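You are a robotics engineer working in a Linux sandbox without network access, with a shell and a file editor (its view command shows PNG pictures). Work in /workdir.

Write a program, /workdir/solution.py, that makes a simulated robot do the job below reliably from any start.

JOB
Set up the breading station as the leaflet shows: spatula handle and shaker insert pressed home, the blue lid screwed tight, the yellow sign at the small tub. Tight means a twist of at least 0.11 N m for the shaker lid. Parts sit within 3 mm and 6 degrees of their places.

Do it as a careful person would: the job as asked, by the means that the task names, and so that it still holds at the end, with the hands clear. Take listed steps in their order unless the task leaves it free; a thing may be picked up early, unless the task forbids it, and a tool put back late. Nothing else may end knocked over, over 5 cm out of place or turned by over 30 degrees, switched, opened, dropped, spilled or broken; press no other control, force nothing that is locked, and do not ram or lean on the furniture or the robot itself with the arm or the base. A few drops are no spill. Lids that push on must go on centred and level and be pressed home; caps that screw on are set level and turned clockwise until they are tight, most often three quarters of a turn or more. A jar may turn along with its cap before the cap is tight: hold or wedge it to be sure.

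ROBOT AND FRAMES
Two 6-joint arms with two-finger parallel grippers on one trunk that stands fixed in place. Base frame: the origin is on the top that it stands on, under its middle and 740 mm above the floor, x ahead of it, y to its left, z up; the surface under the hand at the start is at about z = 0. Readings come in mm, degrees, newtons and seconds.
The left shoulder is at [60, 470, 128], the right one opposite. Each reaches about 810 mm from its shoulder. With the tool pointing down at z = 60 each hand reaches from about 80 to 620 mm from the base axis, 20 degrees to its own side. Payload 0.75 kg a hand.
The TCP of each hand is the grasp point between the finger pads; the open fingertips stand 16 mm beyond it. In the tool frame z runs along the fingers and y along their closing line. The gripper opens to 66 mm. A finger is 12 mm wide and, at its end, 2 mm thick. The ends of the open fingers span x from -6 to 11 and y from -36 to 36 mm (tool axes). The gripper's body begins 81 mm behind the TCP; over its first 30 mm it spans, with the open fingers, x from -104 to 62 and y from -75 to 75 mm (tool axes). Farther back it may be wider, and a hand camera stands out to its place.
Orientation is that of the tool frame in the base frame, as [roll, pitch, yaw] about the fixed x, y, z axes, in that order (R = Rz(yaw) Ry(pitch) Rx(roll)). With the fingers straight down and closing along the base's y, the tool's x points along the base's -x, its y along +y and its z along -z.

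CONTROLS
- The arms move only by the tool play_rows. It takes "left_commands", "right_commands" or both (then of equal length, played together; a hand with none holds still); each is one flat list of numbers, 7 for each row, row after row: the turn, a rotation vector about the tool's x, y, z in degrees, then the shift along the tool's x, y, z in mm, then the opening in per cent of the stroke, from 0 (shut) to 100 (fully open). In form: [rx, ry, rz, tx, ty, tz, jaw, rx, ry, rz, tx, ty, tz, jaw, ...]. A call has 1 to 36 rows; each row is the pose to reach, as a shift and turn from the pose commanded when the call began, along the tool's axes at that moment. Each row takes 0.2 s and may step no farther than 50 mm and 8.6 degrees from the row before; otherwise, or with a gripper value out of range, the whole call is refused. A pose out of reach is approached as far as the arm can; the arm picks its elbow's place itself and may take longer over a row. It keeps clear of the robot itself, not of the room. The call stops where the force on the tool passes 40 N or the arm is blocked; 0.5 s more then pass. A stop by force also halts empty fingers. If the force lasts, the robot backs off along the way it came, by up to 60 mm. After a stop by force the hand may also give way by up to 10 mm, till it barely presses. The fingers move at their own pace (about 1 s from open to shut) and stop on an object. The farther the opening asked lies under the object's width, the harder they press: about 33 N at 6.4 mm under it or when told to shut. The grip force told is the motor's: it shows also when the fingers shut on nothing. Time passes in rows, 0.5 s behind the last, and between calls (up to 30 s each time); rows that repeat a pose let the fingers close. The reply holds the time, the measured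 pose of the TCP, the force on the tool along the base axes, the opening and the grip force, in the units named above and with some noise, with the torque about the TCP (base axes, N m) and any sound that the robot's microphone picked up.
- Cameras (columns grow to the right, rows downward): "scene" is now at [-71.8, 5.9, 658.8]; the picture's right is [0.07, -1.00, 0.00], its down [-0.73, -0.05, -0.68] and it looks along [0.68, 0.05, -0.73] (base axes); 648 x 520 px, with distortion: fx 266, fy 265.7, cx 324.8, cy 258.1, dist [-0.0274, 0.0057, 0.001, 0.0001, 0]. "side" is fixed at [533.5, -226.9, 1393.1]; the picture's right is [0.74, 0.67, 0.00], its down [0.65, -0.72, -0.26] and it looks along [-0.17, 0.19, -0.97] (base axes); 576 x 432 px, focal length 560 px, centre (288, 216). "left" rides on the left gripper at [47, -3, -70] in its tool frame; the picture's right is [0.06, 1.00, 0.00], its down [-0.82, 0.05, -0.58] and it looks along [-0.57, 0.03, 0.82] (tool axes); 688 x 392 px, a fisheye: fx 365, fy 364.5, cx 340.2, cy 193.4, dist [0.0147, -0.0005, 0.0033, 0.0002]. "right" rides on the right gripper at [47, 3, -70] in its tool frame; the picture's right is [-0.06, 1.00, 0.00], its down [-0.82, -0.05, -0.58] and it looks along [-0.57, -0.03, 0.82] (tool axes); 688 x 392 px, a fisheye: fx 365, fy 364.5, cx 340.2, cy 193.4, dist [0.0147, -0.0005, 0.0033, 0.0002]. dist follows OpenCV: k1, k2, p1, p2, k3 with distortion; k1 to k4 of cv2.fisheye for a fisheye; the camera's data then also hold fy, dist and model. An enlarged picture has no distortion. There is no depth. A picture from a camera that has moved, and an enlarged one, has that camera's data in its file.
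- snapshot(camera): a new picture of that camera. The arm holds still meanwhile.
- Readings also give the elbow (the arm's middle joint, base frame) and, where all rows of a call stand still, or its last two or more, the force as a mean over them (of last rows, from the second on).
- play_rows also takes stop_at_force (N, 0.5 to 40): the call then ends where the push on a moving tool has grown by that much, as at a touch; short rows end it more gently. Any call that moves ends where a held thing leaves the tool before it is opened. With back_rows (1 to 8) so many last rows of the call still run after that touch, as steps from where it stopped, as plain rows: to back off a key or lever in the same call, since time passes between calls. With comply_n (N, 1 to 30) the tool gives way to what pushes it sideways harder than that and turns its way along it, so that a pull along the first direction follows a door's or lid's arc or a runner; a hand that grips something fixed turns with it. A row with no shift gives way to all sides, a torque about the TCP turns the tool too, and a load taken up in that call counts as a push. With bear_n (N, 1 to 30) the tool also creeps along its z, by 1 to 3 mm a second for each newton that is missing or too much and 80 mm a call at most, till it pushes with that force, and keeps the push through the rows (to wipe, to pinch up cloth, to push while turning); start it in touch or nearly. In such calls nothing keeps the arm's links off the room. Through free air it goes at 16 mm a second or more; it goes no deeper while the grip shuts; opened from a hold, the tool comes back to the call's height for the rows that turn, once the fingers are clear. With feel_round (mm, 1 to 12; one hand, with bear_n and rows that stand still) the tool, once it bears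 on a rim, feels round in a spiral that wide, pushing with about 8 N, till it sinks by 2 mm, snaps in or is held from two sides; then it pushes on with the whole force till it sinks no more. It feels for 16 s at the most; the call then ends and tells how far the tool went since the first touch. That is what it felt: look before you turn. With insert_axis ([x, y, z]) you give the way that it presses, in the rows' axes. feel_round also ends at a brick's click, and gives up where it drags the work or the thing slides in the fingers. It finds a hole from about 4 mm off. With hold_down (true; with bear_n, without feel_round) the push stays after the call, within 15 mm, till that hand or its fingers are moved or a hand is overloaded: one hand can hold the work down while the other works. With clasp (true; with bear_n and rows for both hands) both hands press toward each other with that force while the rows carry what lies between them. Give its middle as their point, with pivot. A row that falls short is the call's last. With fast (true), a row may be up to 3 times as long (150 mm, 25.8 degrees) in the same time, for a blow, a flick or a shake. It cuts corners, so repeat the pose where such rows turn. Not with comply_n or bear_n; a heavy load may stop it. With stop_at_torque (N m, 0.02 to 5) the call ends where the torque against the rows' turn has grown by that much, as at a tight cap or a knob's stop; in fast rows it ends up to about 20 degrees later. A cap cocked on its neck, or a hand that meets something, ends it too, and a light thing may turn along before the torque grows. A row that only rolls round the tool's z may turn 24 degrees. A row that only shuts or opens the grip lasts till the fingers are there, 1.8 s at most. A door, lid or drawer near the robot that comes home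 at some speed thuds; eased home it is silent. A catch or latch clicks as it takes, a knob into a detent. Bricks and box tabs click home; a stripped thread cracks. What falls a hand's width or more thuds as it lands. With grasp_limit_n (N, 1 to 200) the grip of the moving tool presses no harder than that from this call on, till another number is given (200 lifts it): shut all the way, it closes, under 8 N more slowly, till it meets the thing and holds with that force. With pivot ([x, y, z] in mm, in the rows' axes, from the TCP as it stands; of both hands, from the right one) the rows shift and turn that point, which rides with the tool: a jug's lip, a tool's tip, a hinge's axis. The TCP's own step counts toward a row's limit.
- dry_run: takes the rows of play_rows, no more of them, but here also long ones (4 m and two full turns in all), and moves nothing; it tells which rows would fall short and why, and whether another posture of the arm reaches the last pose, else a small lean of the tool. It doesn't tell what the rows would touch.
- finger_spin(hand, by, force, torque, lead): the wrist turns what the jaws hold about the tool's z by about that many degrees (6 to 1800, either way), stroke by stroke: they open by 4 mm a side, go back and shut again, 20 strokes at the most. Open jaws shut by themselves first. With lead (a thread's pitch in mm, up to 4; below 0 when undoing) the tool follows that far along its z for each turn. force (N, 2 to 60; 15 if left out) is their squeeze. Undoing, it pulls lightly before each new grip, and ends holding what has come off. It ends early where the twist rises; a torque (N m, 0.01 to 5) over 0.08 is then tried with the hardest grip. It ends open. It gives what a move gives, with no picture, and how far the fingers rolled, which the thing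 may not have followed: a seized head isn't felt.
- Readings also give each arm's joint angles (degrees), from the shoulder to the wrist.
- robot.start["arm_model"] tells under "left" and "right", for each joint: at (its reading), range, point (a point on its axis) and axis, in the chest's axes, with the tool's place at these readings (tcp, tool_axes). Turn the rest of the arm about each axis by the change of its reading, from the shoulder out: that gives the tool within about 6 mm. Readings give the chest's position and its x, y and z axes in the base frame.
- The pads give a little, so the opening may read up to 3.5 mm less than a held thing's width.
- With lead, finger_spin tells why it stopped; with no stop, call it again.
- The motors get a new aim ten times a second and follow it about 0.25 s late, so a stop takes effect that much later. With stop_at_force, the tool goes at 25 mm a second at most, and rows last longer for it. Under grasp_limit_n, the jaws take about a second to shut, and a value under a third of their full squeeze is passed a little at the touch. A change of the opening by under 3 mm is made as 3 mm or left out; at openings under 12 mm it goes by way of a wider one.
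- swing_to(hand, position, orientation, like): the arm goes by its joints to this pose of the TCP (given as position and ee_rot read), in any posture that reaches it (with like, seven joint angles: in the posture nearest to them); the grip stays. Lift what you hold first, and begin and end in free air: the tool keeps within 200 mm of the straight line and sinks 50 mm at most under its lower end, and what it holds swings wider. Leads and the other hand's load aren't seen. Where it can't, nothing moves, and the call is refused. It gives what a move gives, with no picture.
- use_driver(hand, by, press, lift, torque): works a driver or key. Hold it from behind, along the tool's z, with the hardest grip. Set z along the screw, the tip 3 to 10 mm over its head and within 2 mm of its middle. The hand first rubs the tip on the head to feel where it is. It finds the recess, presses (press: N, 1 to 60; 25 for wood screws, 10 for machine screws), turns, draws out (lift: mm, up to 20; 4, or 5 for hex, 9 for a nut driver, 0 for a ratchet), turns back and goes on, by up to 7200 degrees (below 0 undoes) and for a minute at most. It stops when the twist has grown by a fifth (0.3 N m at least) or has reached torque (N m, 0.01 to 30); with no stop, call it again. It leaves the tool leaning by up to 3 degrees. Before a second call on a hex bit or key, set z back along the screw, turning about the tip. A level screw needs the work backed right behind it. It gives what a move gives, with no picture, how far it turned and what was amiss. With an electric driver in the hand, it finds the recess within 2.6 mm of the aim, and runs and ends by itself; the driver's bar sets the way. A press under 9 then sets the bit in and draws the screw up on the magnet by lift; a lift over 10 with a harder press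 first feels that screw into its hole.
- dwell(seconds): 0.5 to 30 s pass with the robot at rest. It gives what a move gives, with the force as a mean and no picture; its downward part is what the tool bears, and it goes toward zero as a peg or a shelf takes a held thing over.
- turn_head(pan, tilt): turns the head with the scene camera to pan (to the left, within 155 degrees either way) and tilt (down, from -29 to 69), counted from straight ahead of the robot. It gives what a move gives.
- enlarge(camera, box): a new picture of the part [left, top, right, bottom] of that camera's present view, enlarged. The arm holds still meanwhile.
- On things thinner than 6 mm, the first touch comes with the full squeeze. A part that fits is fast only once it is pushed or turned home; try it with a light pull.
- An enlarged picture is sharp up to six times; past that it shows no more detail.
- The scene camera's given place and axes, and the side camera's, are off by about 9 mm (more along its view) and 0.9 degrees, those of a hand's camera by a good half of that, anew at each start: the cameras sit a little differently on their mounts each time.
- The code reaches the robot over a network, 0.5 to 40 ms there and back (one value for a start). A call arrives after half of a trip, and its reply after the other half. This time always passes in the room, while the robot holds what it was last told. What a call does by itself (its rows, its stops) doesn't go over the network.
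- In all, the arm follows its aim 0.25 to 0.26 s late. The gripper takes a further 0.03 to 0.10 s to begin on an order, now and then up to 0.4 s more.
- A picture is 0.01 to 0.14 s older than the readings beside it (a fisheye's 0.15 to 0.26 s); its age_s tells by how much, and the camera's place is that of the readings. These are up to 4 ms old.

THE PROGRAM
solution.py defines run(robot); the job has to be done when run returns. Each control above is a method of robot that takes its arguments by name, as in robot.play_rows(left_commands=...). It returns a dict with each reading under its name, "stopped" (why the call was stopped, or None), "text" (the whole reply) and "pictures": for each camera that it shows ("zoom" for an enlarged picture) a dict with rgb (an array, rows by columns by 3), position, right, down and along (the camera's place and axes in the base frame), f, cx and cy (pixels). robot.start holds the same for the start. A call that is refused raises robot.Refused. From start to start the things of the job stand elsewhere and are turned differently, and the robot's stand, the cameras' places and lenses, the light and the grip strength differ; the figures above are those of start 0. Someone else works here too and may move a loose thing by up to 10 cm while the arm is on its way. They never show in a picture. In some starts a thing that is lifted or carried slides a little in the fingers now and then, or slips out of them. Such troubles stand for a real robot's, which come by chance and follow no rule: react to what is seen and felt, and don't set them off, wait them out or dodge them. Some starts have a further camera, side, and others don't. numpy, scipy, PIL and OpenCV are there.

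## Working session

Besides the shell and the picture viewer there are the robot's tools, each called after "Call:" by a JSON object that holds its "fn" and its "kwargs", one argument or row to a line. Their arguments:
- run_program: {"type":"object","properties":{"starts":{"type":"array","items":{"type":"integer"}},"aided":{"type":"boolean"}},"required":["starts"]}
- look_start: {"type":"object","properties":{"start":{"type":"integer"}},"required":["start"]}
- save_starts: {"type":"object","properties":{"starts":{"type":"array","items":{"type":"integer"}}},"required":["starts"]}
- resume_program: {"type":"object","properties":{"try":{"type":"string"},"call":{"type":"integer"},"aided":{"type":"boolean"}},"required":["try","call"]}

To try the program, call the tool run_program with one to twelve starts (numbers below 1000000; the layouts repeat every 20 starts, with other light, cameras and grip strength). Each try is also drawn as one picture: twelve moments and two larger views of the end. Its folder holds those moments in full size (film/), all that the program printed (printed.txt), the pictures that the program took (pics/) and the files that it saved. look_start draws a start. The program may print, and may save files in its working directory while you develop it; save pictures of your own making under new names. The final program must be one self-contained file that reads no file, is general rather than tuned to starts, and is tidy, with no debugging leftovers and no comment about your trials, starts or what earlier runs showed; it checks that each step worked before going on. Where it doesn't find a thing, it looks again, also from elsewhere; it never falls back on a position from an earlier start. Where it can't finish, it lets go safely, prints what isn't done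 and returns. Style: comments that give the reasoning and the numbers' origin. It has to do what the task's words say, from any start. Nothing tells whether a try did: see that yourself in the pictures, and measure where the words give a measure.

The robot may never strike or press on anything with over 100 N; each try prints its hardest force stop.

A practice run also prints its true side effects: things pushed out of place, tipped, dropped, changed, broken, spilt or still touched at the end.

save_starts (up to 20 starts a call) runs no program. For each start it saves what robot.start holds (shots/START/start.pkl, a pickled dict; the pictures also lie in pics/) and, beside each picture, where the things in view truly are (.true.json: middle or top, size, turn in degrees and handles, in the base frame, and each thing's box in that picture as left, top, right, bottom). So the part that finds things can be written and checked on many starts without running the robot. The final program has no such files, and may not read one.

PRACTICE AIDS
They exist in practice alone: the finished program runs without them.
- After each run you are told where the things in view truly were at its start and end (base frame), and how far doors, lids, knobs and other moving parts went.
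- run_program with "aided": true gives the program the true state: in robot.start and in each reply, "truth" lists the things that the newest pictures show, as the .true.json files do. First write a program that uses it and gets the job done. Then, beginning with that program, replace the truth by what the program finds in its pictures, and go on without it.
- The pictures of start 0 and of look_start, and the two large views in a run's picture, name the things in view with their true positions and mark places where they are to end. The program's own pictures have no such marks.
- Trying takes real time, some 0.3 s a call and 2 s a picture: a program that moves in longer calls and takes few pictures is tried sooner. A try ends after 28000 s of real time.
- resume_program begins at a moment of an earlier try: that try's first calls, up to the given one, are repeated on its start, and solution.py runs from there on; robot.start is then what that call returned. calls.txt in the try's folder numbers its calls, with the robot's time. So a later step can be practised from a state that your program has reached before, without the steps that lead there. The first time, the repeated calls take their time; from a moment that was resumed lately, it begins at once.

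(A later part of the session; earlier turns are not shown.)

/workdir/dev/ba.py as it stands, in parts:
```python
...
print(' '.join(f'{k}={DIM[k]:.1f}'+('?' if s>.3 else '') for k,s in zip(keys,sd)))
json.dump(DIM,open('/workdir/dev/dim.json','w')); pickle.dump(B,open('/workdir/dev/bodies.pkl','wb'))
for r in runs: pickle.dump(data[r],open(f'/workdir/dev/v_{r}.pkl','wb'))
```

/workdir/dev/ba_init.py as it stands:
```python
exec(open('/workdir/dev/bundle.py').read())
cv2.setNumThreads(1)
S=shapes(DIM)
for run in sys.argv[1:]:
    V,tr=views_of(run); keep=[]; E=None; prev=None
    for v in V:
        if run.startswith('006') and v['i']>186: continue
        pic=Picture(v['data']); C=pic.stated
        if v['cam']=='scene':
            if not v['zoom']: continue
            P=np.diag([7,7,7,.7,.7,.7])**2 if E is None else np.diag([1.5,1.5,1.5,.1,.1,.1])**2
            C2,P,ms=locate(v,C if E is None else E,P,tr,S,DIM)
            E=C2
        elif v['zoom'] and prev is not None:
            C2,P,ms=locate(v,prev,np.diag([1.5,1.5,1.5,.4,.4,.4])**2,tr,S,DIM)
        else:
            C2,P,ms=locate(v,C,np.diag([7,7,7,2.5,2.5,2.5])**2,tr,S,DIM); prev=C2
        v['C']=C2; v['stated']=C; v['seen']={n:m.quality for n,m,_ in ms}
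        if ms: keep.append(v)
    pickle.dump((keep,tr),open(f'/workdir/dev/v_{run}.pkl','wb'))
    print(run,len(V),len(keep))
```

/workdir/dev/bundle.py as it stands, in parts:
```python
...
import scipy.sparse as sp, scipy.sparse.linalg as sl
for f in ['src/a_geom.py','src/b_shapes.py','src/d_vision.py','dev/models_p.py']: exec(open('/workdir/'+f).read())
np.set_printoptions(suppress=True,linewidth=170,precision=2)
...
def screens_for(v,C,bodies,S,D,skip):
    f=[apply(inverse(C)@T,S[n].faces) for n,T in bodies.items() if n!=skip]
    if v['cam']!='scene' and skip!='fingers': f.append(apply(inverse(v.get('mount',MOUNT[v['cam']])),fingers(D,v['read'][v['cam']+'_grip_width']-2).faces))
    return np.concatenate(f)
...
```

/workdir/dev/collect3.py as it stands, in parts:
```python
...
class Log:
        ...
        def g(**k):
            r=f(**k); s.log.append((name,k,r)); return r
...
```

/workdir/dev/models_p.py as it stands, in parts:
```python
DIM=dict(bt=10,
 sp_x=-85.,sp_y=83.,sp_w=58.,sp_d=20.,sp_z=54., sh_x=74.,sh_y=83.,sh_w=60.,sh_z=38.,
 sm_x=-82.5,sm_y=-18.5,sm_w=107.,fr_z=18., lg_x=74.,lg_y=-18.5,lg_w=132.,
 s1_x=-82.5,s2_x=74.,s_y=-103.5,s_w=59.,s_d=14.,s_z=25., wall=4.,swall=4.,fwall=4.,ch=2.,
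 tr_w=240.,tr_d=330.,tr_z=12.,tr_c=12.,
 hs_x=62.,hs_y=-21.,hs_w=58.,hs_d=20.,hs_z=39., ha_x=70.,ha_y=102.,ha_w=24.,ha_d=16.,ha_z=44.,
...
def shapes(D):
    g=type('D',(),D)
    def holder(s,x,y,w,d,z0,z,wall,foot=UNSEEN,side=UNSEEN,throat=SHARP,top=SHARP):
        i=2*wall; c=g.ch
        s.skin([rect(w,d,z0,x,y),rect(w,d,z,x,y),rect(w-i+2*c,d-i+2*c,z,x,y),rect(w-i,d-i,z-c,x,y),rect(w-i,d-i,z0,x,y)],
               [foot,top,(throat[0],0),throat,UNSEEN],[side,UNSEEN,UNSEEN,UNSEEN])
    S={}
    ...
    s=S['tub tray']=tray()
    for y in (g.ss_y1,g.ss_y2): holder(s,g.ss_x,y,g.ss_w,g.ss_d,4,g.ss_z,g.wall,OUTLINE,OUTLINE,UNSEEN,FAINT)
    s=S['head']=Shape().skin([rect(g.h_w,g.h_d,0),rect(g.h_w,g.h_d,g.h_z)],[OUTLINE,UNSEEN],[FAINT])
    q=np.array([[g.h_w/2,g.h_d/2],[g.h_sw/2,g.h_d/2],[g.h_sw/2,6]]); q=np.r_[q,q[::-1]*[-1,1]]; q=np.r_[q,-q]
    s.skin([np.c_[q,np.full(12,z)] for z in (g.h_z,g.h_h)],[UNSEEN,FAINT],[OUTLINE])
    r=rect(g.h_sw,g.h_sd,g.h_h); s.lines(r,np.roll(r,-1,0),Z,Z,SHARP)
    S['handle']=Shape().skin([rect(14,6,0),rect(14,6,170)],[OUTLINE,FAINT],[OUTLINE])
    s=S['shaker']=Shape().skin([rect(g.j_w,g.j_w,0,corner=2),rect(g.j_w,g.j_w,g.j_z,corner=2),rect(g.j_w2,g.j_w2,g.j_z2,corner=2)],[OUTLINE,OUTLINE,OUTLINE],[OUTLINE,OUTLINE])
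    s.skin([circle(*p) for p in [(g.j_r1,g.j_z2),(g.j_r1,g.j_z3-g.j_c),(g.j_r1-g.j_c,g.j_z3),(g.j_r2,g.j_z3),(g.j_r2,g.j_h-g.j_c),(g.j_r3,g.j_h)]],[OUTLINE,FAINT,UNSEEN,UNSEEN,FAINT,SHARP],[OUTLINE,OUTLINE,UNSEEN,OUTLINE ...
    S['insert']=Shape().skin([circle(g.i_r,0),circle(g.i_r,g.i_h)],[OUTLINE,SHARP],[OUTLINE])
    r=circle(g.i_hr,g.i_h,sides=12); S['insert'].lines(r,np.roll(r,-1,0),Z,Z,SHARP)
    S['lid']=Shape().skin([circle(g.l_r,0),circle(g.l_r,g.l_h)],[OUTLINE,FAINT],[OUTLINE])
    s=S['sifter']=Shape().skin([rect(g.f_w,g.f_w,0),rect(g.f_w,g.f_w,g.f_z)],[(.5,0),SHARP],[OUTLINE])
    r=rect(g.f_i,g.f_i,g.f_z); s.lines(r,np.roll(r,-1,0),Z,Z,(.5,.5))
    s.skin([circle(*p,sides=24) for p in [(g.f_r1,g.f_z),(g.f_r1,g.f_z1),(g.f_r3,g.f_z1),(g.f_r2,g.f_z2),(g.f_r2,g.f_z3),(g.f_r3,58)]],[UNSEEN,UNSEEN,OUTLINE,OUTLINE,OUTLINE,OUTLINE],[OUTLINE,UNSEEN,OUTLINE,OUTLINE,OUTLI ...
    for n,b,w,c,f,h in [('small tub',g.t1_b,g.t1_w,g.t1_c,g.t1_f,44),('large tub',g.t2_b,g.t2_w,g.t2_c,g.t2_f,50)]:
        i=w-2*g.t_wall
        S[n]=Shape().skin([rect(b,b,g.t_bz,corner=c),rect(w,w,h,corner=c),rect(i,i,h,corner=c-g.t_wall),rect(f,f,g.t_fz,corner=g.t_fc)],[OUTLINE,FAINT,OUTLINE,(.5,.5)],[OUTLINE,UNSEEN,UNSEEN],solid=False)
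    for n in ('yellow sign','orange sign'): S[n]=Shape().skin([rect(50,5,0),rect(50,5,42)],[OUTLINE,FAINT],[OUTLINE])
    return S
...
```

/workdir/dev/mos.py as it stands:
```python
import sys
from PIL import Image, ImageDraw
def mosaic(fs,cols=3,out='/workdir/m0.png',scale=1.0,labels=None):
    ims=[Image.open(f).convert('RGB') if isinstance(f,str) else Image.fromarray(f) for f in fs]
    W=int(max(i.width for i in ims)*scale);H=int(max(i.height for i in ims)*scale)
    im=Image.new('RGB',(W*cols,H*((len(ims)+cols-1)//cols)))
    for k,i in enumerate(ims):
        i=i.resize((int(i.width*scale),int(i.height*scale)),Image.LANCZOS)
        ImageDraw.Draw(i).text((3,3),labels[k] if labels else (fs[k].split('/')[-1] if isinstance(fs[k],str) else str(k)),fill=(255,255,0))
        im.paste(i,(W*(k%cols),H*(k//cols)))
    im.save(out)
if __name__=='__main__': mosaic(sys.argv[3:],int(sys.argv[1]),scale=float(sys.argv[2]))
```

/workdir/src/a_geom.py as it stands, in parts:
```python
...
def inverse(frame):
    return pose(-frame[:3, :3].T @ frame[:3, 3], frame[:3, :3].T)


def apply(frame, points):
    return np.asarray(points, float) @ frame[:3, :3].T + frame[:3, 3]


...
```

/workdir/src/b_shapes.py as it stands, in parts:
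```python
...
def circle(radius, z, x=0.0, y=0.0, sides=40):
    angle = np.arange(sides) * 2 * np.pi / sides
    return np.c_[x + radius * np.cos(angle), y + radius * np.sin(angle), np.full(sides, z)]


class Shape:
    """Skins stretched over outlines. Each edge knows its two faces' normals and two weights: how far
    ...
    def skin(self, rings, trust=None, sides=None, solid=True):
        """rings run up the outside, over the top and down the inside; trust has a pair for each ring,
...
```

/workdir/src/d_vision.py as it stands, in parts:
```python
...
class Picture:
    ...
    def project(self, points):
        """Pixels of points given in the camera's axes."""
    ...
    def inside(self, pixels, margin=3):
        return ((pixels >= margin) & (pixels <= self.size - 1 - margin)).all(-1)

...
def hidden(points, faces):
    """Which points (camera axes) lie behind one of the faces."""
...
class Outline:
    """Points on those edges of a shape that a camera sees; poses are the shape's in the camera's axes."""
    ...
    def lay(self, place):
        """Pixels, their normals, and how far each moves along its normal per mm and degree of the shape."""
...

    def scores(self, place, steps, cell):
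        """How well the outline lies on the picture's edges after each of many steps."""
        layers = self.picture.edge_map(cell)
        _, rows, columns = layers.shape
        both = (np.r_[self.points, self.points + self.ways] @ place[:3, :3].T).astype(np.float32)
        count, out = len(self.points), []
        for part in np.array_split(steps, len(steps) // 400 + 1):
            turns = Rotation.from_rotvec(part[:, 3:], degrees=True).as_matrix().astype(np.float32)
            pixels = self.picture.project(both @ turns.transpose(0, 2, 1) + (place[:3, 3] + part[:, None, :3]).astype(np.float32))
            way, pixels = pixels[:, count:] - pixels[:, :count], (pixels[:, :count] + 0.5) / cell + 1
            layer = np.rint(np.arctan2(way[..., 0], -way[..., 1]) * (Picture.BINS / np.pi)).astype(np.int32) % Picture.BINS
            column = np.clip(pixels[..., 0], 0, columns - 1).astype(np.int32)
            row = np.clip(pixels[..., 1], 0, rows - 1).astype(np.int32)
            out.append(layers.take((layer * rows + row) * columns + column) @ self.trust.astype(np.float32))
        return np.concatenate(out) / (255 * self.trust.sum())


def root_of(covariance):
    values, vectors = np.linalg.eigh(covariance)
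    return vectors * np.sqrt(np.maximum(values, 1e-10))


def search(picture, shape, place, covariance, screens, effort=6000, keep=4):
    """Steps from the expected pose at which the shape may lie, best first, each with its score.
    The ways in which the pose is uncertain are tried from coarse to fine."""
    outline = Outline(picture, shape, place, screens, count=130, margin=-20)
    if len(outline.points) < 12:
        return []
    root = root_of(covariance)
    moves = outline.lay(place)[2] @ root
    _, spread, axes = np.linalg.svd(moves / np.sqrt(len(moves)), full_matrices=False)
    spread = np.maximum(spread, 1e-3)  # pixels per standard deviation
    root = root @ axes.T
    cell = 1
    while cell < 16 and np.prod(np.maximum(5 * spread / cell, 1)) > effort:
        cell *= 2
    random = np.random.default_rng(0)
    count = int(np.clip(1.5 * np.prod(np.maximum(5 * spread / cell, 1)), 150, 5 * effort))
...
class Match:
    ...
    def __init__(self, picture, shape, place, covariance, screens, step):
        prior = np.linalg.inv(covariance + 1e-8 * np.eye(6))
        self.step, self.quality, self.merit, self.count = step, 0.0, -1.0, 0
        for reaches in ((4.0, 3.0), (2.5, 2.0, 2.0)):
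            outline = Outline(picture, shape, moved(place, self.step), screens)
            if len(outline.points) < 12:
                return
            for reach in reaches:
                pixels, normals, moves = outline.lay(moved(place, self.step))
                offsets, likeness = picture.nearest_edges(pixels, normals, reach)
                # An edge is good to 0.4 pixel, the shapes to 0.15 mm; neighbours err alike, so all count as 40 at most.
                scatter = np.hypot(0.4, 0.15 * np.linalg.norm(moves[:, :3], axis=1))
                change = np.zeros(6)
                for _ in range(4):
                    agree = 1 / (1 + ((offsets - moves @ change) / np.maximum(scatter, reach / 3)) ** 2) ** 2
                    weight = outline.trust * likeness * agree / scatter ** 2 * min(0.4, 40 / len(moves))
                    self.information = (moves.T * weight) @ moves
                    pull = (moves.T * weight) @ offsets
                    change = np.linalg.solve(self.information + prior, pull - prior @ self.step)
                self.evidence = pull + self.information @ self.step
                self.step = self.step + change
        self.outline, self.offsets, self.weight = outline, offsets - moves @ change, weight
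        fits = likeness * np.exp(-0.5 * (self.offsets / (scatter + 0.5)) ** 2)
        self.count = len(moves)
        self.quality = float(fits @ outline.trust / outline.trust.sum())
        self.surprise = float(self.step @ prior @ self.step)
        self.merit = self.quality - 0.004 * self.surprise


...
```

View /workdir/m0.png

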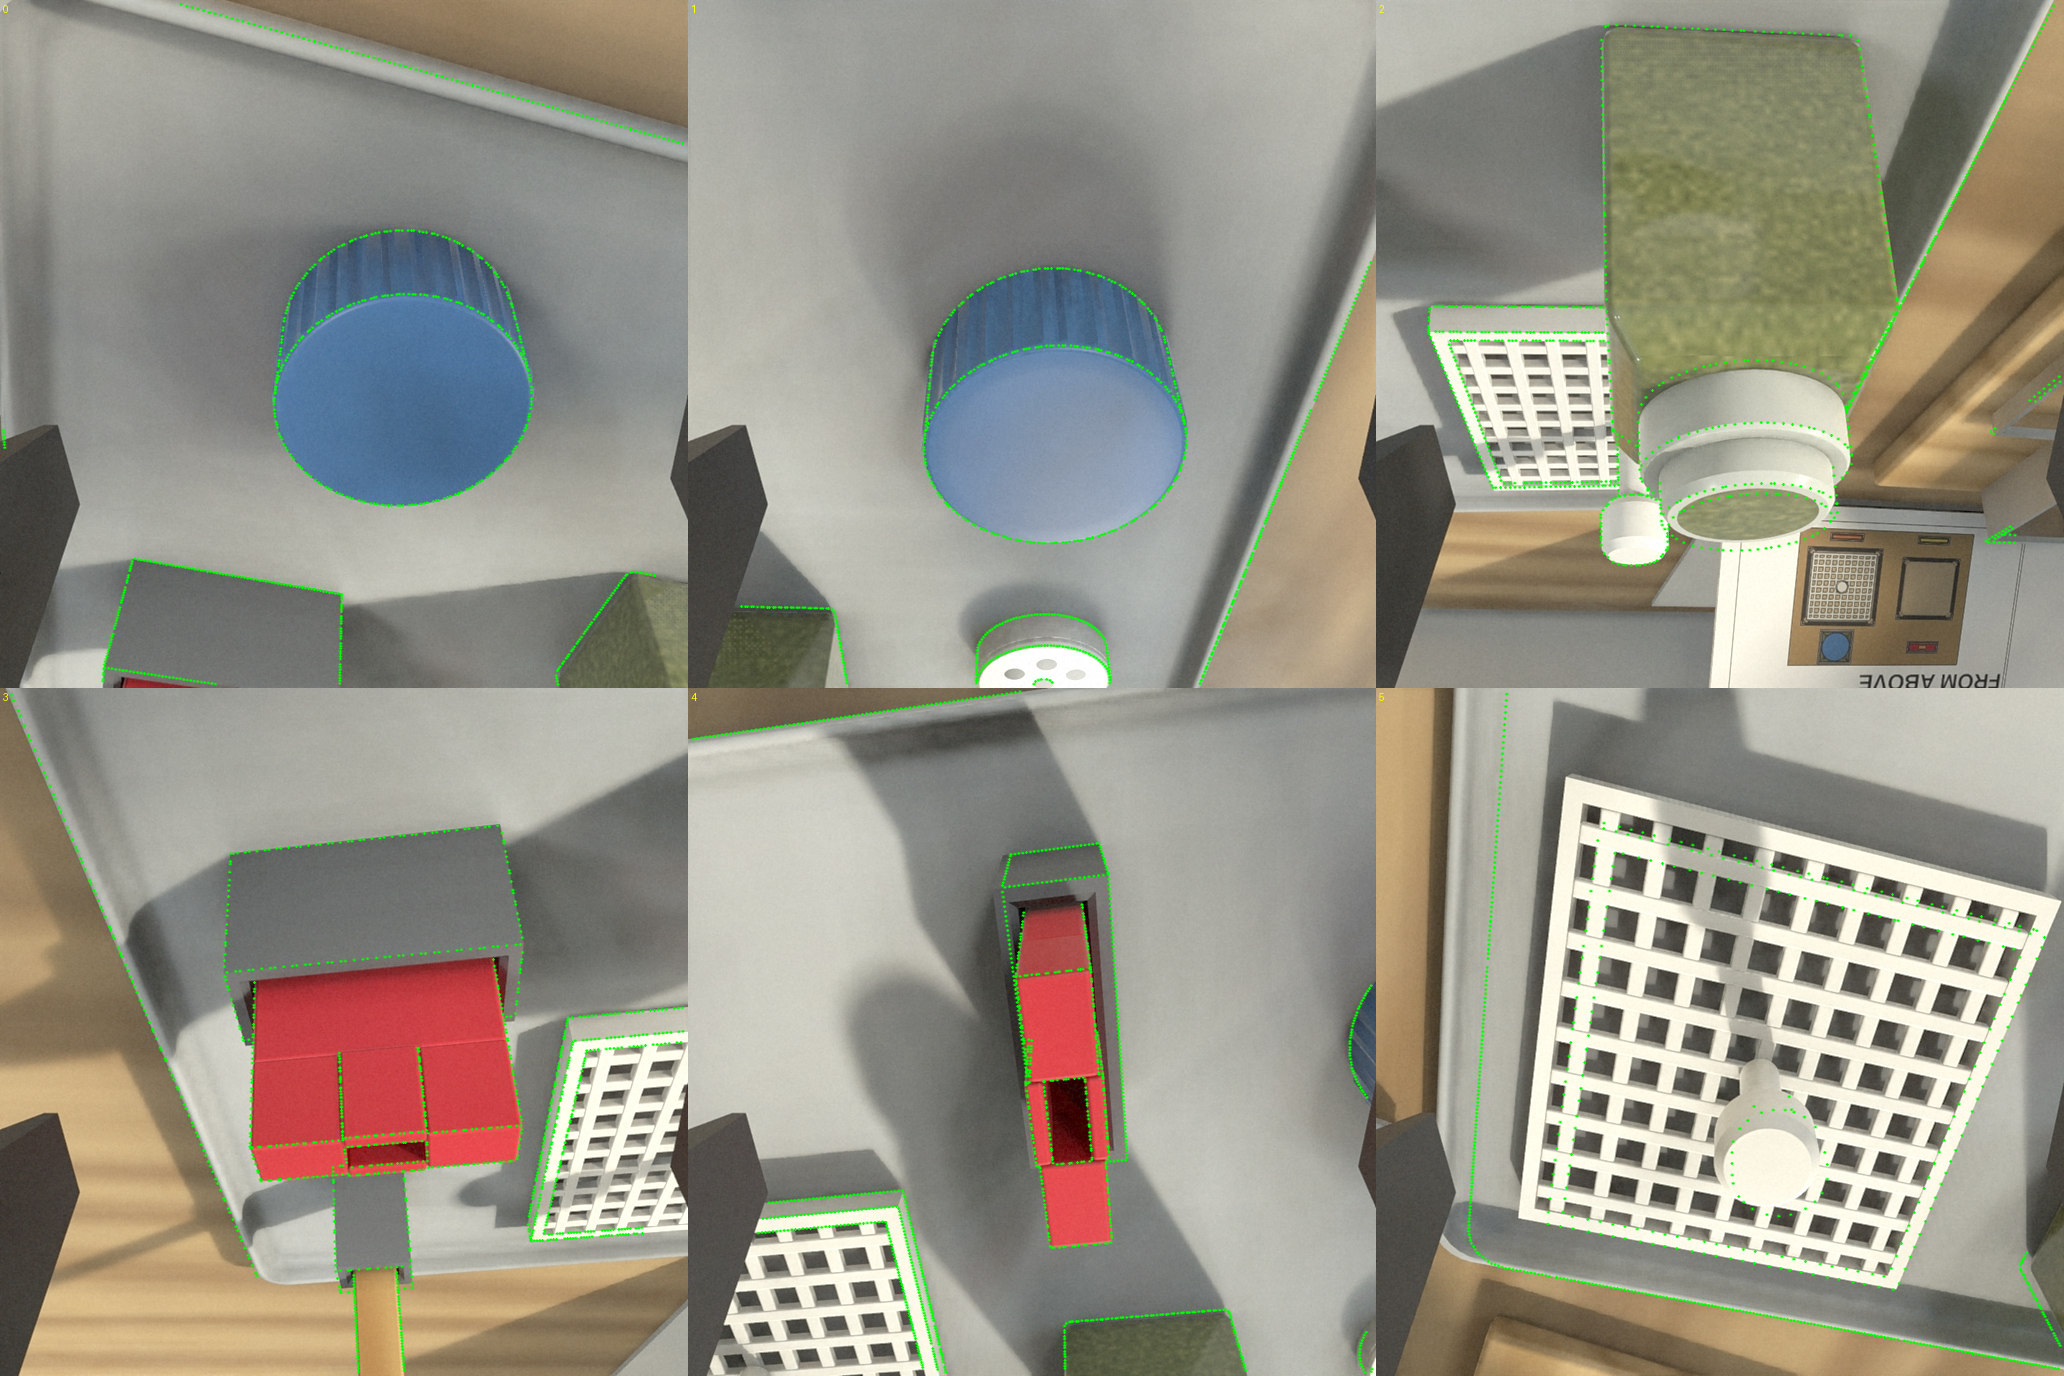

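```bash
cd /workdir; cat > dev/crop.py <<'EOF'
exec(open('/workdir/dev/bundle.py').read())
exec(open('/workdir/dev/mos.py').read().split("if __name__")[0])
# crops around a body-local point, rectified not; overlay optional
B=pickle.load(open('/workdir/dev/bodies.pkl','rb')); S=shapes(DIM); name=sys.argv[1]; pt=eval(sys.argv[2]); size=float(sys.argv[3]); over=int(sys.argv[4]); N=int(sys.argv[5])
c=[]
for run in B:
    V,tr=pickle.load(open(f'/workdir/dev/v_{run}.pkl','rb'))
    for v in V:
        if name not in v['seen']: continue
        pic=Picture(v['data']); place=inverse(v['C'])@B[run][name]; p=apply(place,pt); px=pic.project(p); ppm=pic.focal[0]/np.linalg.norm(p)
        if not pic.inside(px,size*ppm*.3) or p[2]<0: continue
        if hidden(p[None],screens_for(v,v['C'],B[run],S,DIM,name))[0]: continue
        k=500/(size*ppm); M=np.array([[k,0,250-k*px[0]],[0,k,250-k*px[1]]])
        im=cv2.warpAffine(v['data']['rgb'],M,(500,500),flags=cv2.INTER_CUBIC)
        if over:
            o=Outline(pic,S[name],place,screens_for(v,v['C'],B[run],S,DIM,name),count=300)
            for q in o.lay(place)[0]: cv2.circle(im,tuple(np.rint((M@np.r_[q,1])*4).astype(int)),4,(255,0,255),-1,cv2.LINE_AA,2)
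        c.append((ppm,im,f"{run} {v['i']} {ppm:.1f}"))
c.sort(key=lambda t:-t[0]); c=c[:N]
mosaic([t[1] for t in c],4,labels=[t[2] for t in c])
EOF
python3 dev/crop.py shaker "[0,0,80]" 70 1 8
```

```text
(no output)
```

View /workdir/m0.png

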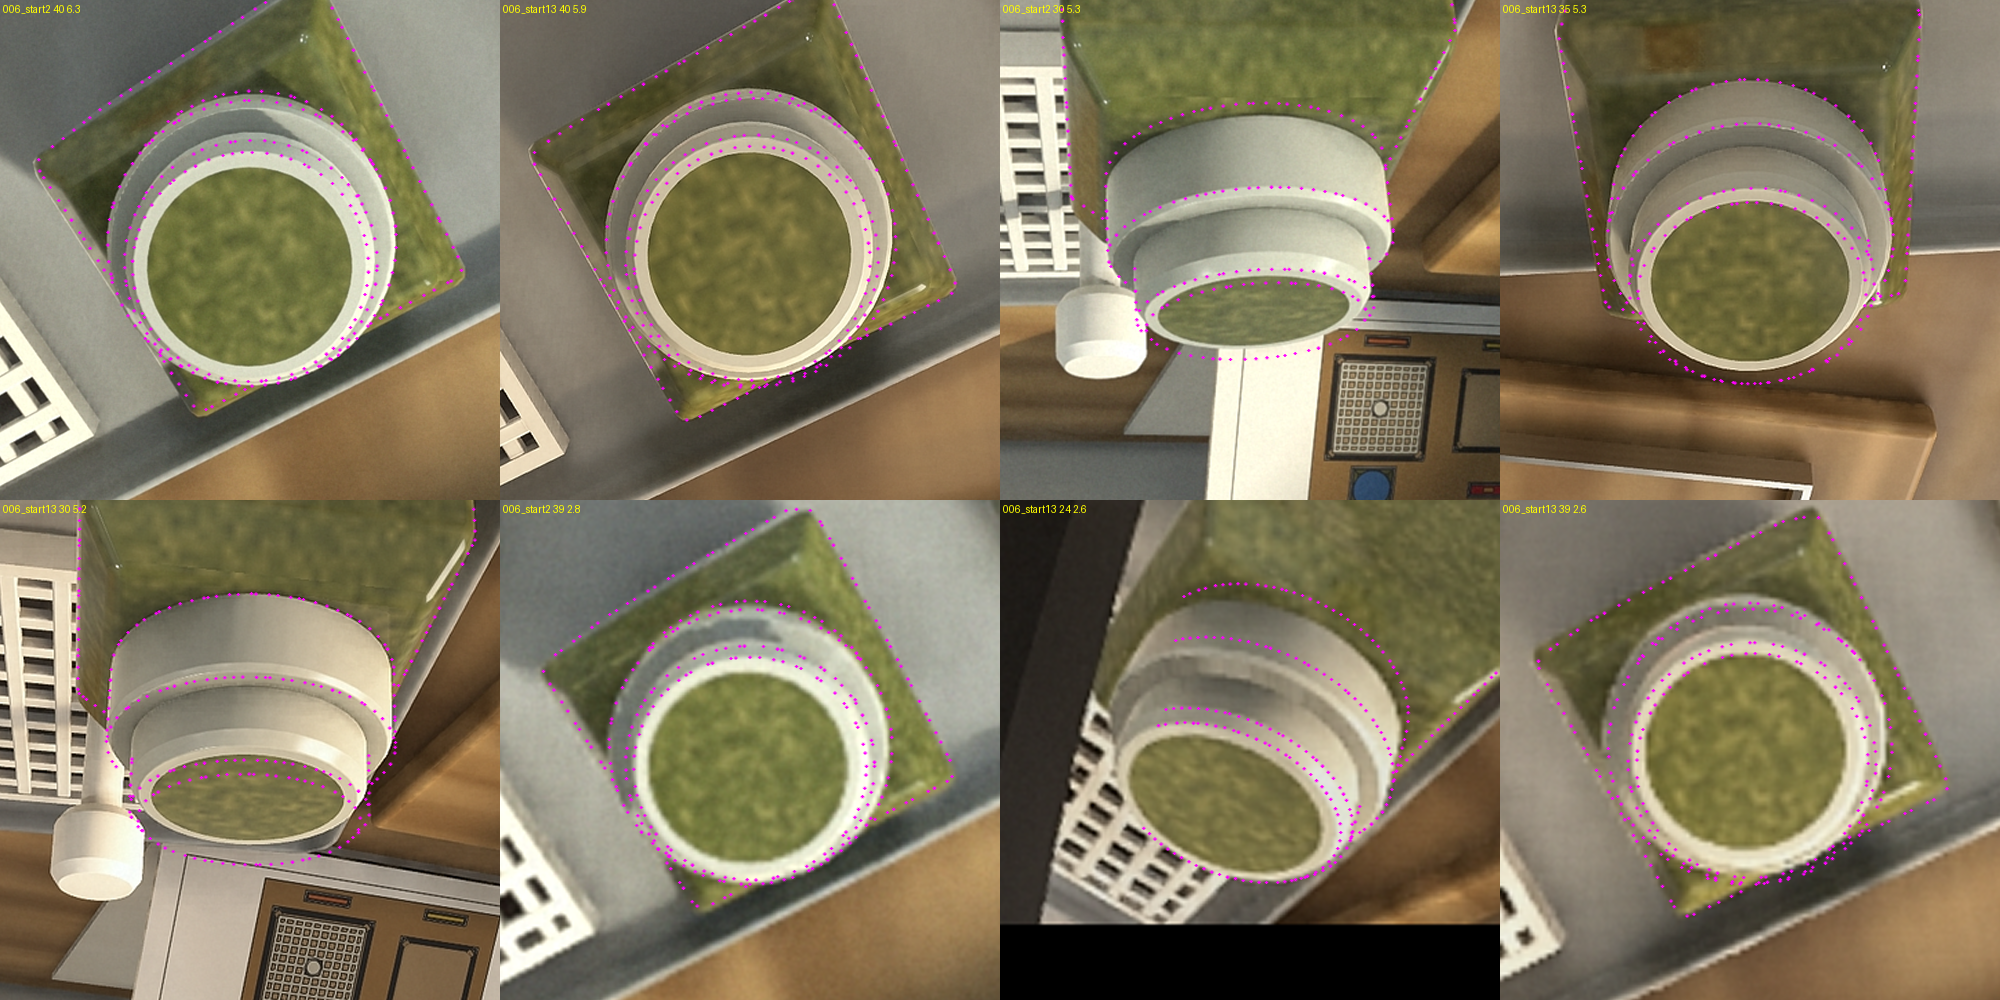

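```bash
cd /workdir; python3 dev/crop.py insert "[0,0,6]" 60 1 4; cp m0.png m1.png;  python3 dev/crop.py board "[-85,83,45]" 90 1 4; cp m0.png m2.png; python3 dev/crop.py board "[74,83,30]" 100 1 4; cp m0.png m3.png;  python3 dev/crop.py board "[74,-103,20]" 90 1 4; cp m0.png m4.png; python3 dev/mos.py 1 1 m1.png m2.png m3.png m4.png
```

```text
(no output)
```

View /workdir/m0.png

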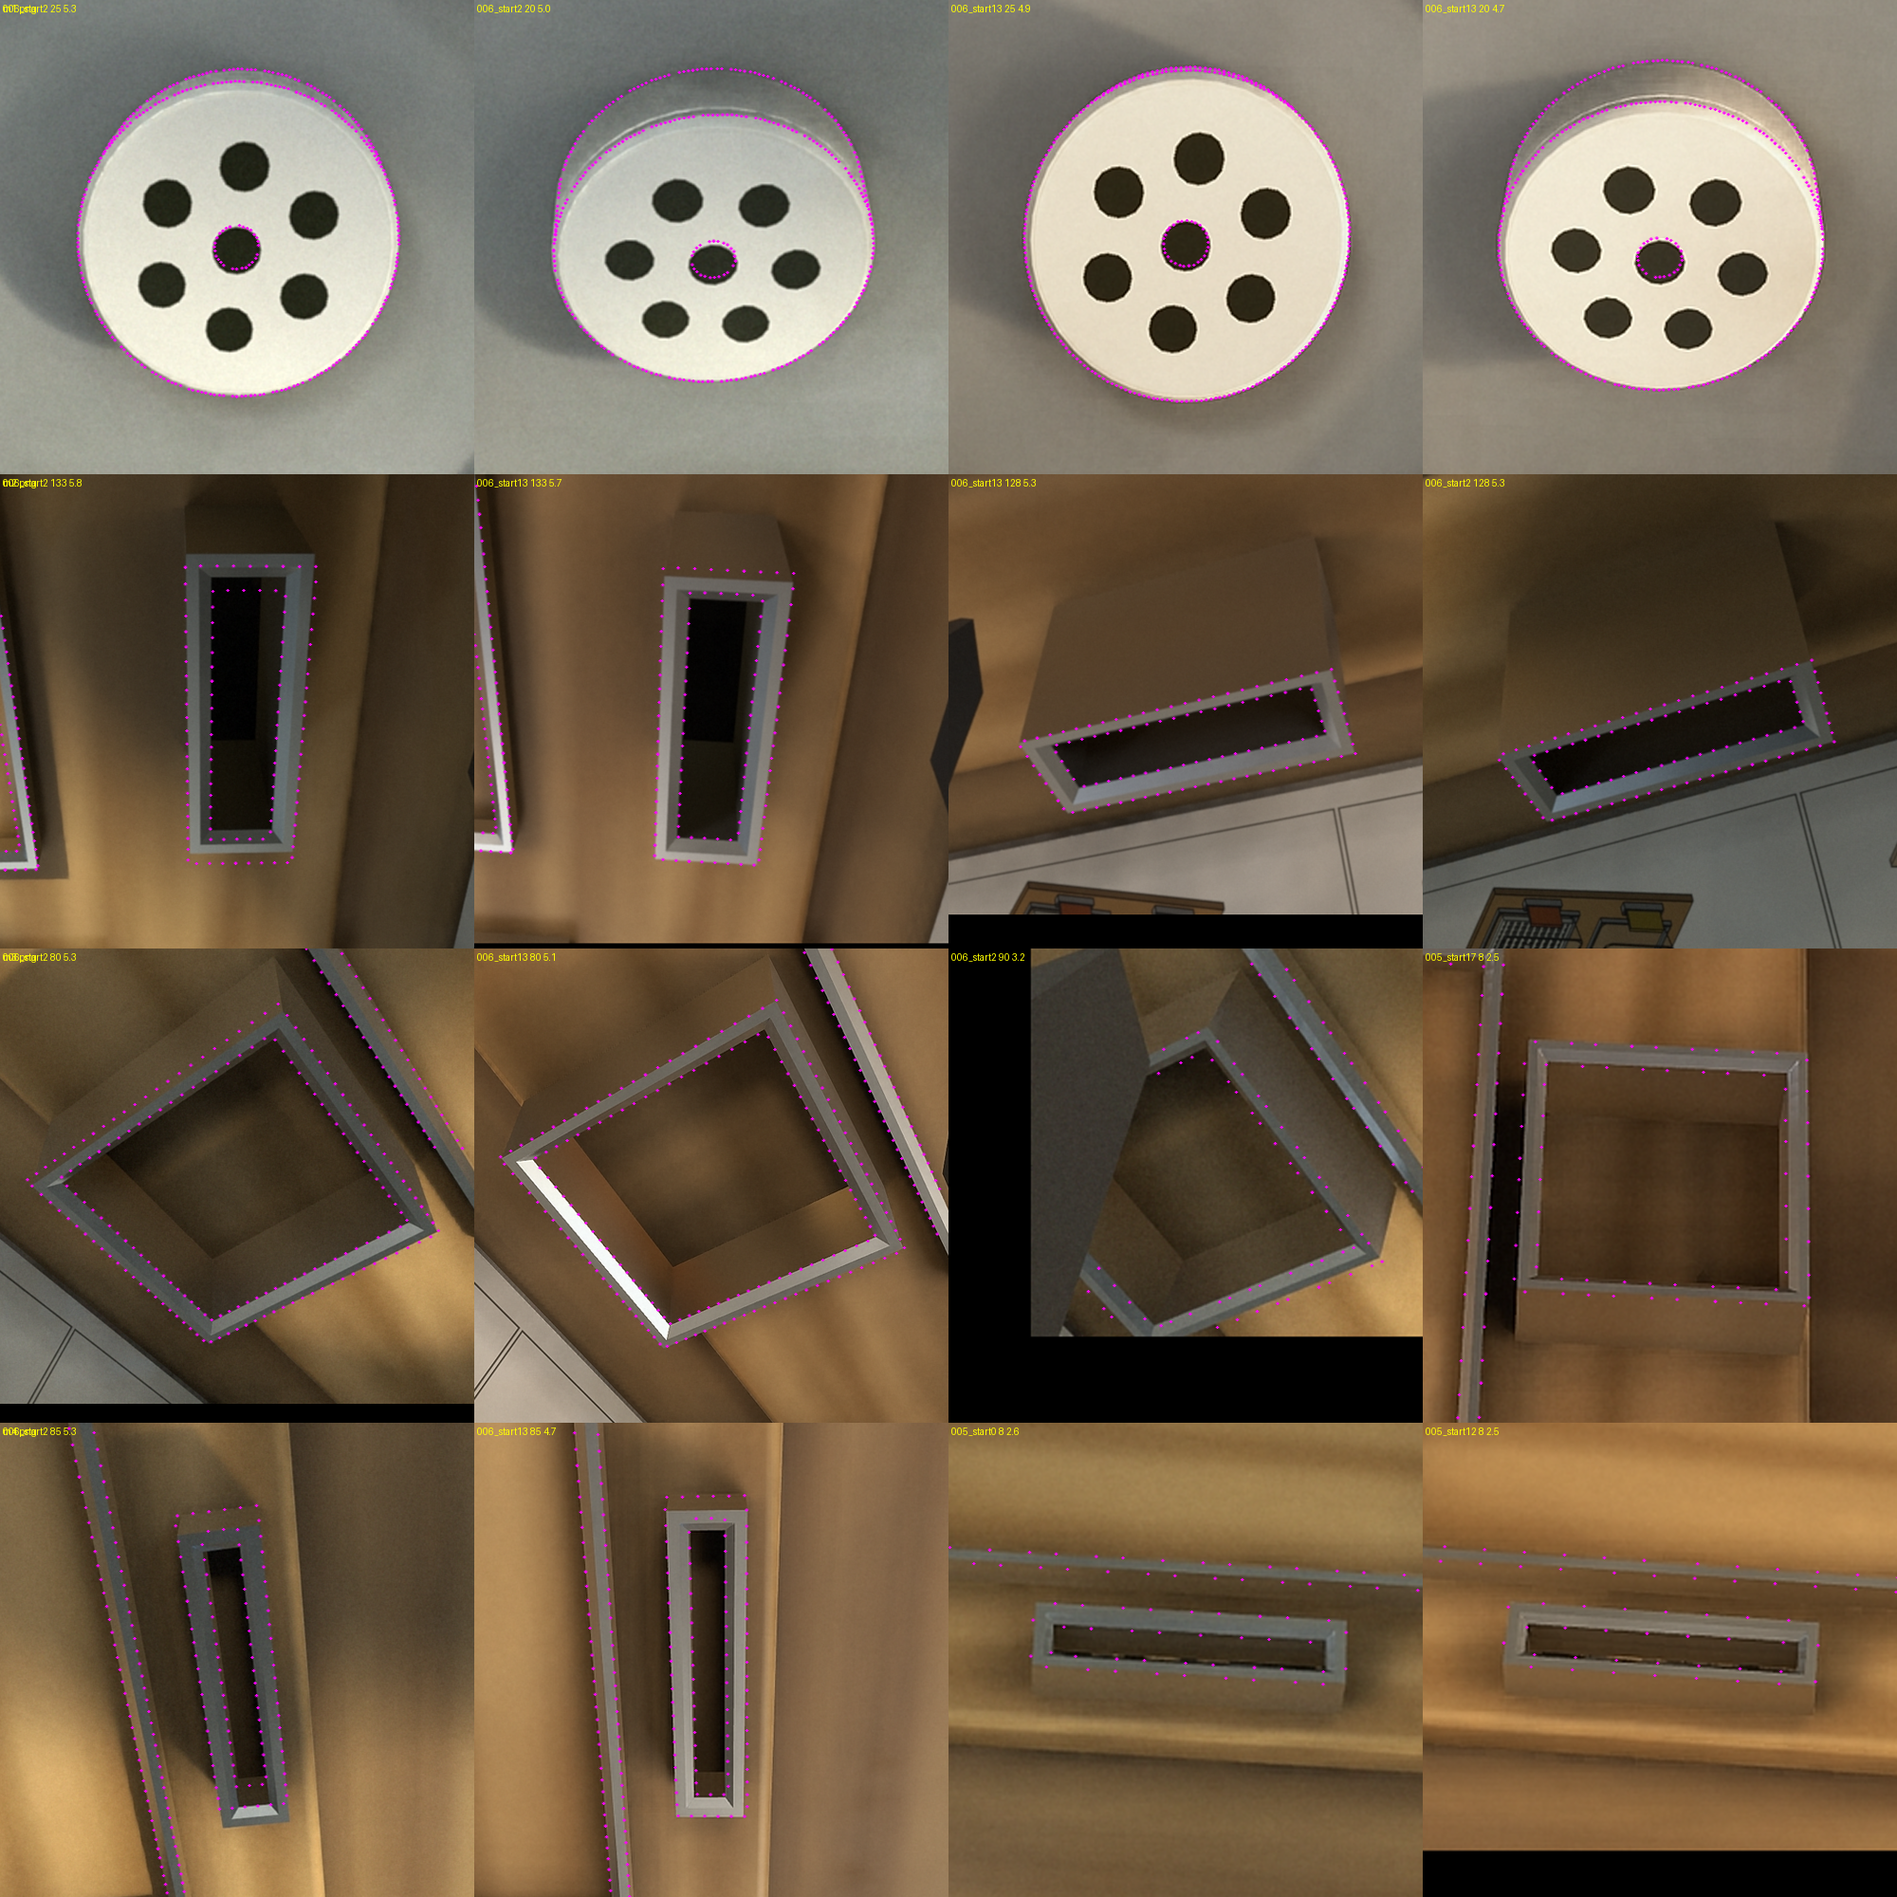

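```bash
cd /workdir; python3 - <<'EOF'
import re,json
s=open('src/d_vision.py').read()
s=s.replace('''    def scores(self, place, steps, cell):''','''    def weigh(self, place, covariance):
        """Points that alone fix some way of moving, like those on a slot's short ends, count for more."""
        moves = self.lay(place)[2] @ root_of(covariance)
        leverage = np.einsum("ij,ji->i", moves, np.linalg.solve((moves.T * self.trust) @ moves / len(moves) + np.eye(6), moves.T))
        self.worth = self.trust * np.clip((leverage + 0.01) / (np.median(leverage) + 0.01), 0.5, 5.0) ** 0.8
        self.worth /= self.worth.sum()

    def scores(self, place, steps, cell):''')
s=s.replace("@ self.trust.astype(np.float32))\n        return np.concatenate(out) / (255 * self.trust.sum())","@ self.worth.astype(np.float32))\n        return np.concatenate(out) / 255")
s=s.replace("    root = root_of(covariance)\n    moves = outline","    outline.weigh(place, covariance)\n    root = root_of(covariance)\n    moves = outline")
s=s.replace("        self.quality = float(fits @ outline.trust / outline.trust.sum())","        outline.weigh(place, covariance)\n        self.quality = float(fits @ outline.worth)")
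s=s.replace("count=130, margin=-20","count=160, margin=-20").replace("effort=6000, keep=4","effort=6000, keep=6")
open('src/d_vision.py','w').write(s)
s=open('dev/models_p.py').read()
s=s.replace("def holder(s,x,y,w,d,z0,z,wall,foot=UNSEEN,side=UNSEEN,throat=SHARP,top=SHARP):","def holder(s,x,y,w,d,z0,z,wall,foot=(.15,0),side=(.15,0),throat=SHARP,top=SHARP):")
s=s.replace("[foot,top,(throat[0],0),throat,UNSEEN]","[foot,top,(throat[0],throat[1]*.2),throat,UNSEEN]")
s=s.replace("(g.j_r2,g.j_h-g.j_c),(g.j_r3,g.j_h)]],[OUTLINE,FAINT,UNSEEN,UNSEEN,FAINT,SHARP],[OUTLINE,OUTLINE,UNSEEN,OUTLINE,OUTLINE])",
 "(g.j_r2,g.j_h-g.j_c),(g.j_r2-g.j_c,g.j_h),(g.j_r3,g.j_h)]],[OUTLINE,(1,.3),(1,.3),(.5,.2),(1,.3),(1,.3),SHARP],[OUTLINE,OUTLINE,UNSEEN,OUTLINE,OUTLINE,UNSEEN])")
s=s.replace("Shape().skin([circle(g.i_r,0),circle(g.i_r,g.i_h)],[OUTLINE,SHARP],[OUTLINE])","Shape().skin([circle(g.i_r,0),circle(g.i_r,g.i_h-g.i_c),circle(g.i_r-g.i_c,g.i_h)],[OUTLINE,(1,.2),(1,.5)],[OUTLINE,UNSEEN])")
s=s.replace("Shape().skin([circle(g.l_r,0),circle(g.l_r,g.l_h)],[OUTLINE,FAINT],[OUTLINE])","Shape().skin([circle(g.l_r,0),circle(g.l_r,g.l_h-g.l_c),circle(g.l_r-g.l_c,g.l_h)],[OUTLINE,(1,.2),(1,.3)],[OUTLINE,UNSEEN])")
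open('dev/models_p.py','w').write(s)
D=json.load(open('dev/dim.json')); D.update(j_r3=14.,j_z2=70.,j_z3=82.,j_z=60.,j_w2=38.,i_c=.8,i_h=11.,i_hr=3.,l_c=.8,l_h=25.,wall=4.,fwall=4.,swall=4.,sp_d=20.,j_c=1.2)
json.dump(D,open('dev/dim.json','w'))
s=open('dev/ba_init.py').read()
s=s.replace("keep=[];","keep=[]; tr0=tr; tr=pickle.load(open('/workdir/dev/bodies.pkl','rb'))[run];").replace("(keep,tr)","(keep,tr0)").replace("[1.5,1.5,1.5,.4,.4,.4]","[2.5,2.5,2.5,.8,.8,.8]").replace("v['i']>186","v['i']>186 and False")
open('dev/ba_init.py','w').write(s)
EOF
export OMP_NUM_THREADS=1 OPENBLAS_NUM_THREADS=1
(python3 dev/ba_init.py 005_start0 005_start9 006_start2 & python3 dev/ba_init.py 005_start12 005_start17 006_start13; wait) ; python3 dev/ba.py "[1.5,1,1,.7,.7,.5]" all
```

```text
005_start0 52 51
005_start9 52 51
006_start2 87 81
005_start12 52 51
005_start17 52 51
006_start13 87 81
1.5 0.75 {'board': 0.56, 'sifter': 0.56, 'shaker': 0.5, 'lid': 0.59, 'utensil ': 0.48, 'insert': 0.54, 'head': 0.48, 'handle': 0.43, 'large tu': 0.58, 'small tu': 0.61, 'tub tray': 0.58, 'yellow s': 0.66, 'orange s': 0.69}
1 0.39 {'board': 0.6, 'sifter': 0.63, 'shaker': 0.5, 'lid': 0.62, 'utensil ': 0.53, 'insert': 0.59, 'head': 0.51, 'handle': 0.55, 'large tu': 0.59, 'small tu': 0.64, 'tub tray': 0.62, 'yellow s': 0.71, 'orange s': 0.74}
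1 0.29 {'board': 0.63, 'sifter': 0.64, 'shaker': 0.51, 'lid': 0.64, 'utensil ': 0.54, 'insert': 0.6, 'head': 0.54, 'handle': 0.57, 'large tu': 0.6, 'small tu': 0.65, 'tub tray': 0.63, 'yellow s': 0.72, 'orange s': 0.74}
0.7 0.17 {'board': 0.64, 'sifter': 0.64, 'shaker': 0.52, 'lid': 0.65, 'utensil ': 0.55, 'insert': 0.61, 'head': 0.56, 'handle': 0.6, 'large tu': 0.6, 'small tu': 0.65, 'tub tray': 0.63, 'yellow s': 0.72, 'orange s': 0.75}
0.7 0.19 {'board': 0.65, 'sifter': 0.65, 'shaker': 0.52, 'lid': 0.66, 'utensil ': 0.55, 'insert': 0.61, 'head': 0.56, 'handle': 0.61, 'large tu': 0.59, 'small tu': 0.65, 'tub tray': 0.63, 'yellow s': 0.73, 'orange s': 0.75}
0.5 0.21 {'board': 0.66, 'sifter': 0.65, 'shaker': 0.52, 'lid': 0.66, 'utensil ': 0.55, 'insert': 0.61, 'head': 0.57, 'handle': 0.62, 'large tu': 0.59, 'small tu': 0.65, 'tub tray': 0.63, 'yellow s': 0.73, 'orange s': 0.75}
sp_x=-85.2 sp_y=83.9 sp_w=57.9 sp_d=20.8 sh_x=74.3 sh_y=83.6 sh_w=59.7 sh_z=35.8 sm_x=-82.1 sm_y=-18.3 sm_w=107.2 fr_z=19.2 lg_x=74.3 lg_y=-18.5 lg_w=132.1 s1_x=-81.9 s2_x=74.2 s_y=-102.2 s_w=58.2 s_d=13.5 s_z=25.0 wall=4.5 swall=3.8 fwall=4.4 ch=2.2 tr_w=240.8 tr_d=330.8 tr_z=12.8 tr_c=12.3 hs_x=62.1 hs_y=-20.9 hs_w=58.1 hs_d=19.2 hs_z=40.0 ha_x=70.3 ha_y=100.0 ha_w=24.0 ha_d=15.8 ha_z=44.4 ss_x=75.1 ss_y1=-100.1 ss_y2=-19.9 ss_w=60.2 ss_d=14.6 ss_z=13.9 h_d=10.9 h_sw=14.9 h_sd=6.5 h_z=55.0? h_w=47.6 j_w=49.7 j_z=61.9 j_w2=39.1? j_z2=71.0 j_r1=19.8 j_z3=82.3 j_c=1.1 j_r2=16.1 j_r3=14.1 i_r=19.5 i_h=10.3 i_hr=2.8 i_hp=10.0? l_r=24.5 l_h=24.5 f_w=112.6 f_z=8.6 f_i=103.9 f_r1=5.1 f_r2=11.2 f_z1=38.6 f_z2=41.6 f_z3=54.0 f_r3=7.9 t1_b=95.9 t1_w=105.0 t1_c=11.7 t1_f=81.4 t2_b=121.0 t2_w=130.1 t2_c=12.1 t2_f=104.4 t_wall=2.7 t_fz=2.6 t_bz=6.0 t_fc=8.9? i_c=0.8 l_c=0.5
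```

```bash
cd /workdir; python3 dev/crop.py shaker "[0,0,70]" 80 1 4; cp m0.png m1.png;  python3 dev/crop.py board "[-85,83,45]" 90 1 4; cp m0.png m2.png; python3 dev/crop.py board "[74,83,30]" 100 1 4; cp m0.png m3.png;  python3 dev/crop.py board "[74,-103,20]" 90 1 4; cp m0.png m4.png; python3 dev/mos.py 1 0.9 m1.png m2.png m3.png m4.png
```

```text
(no output)
```

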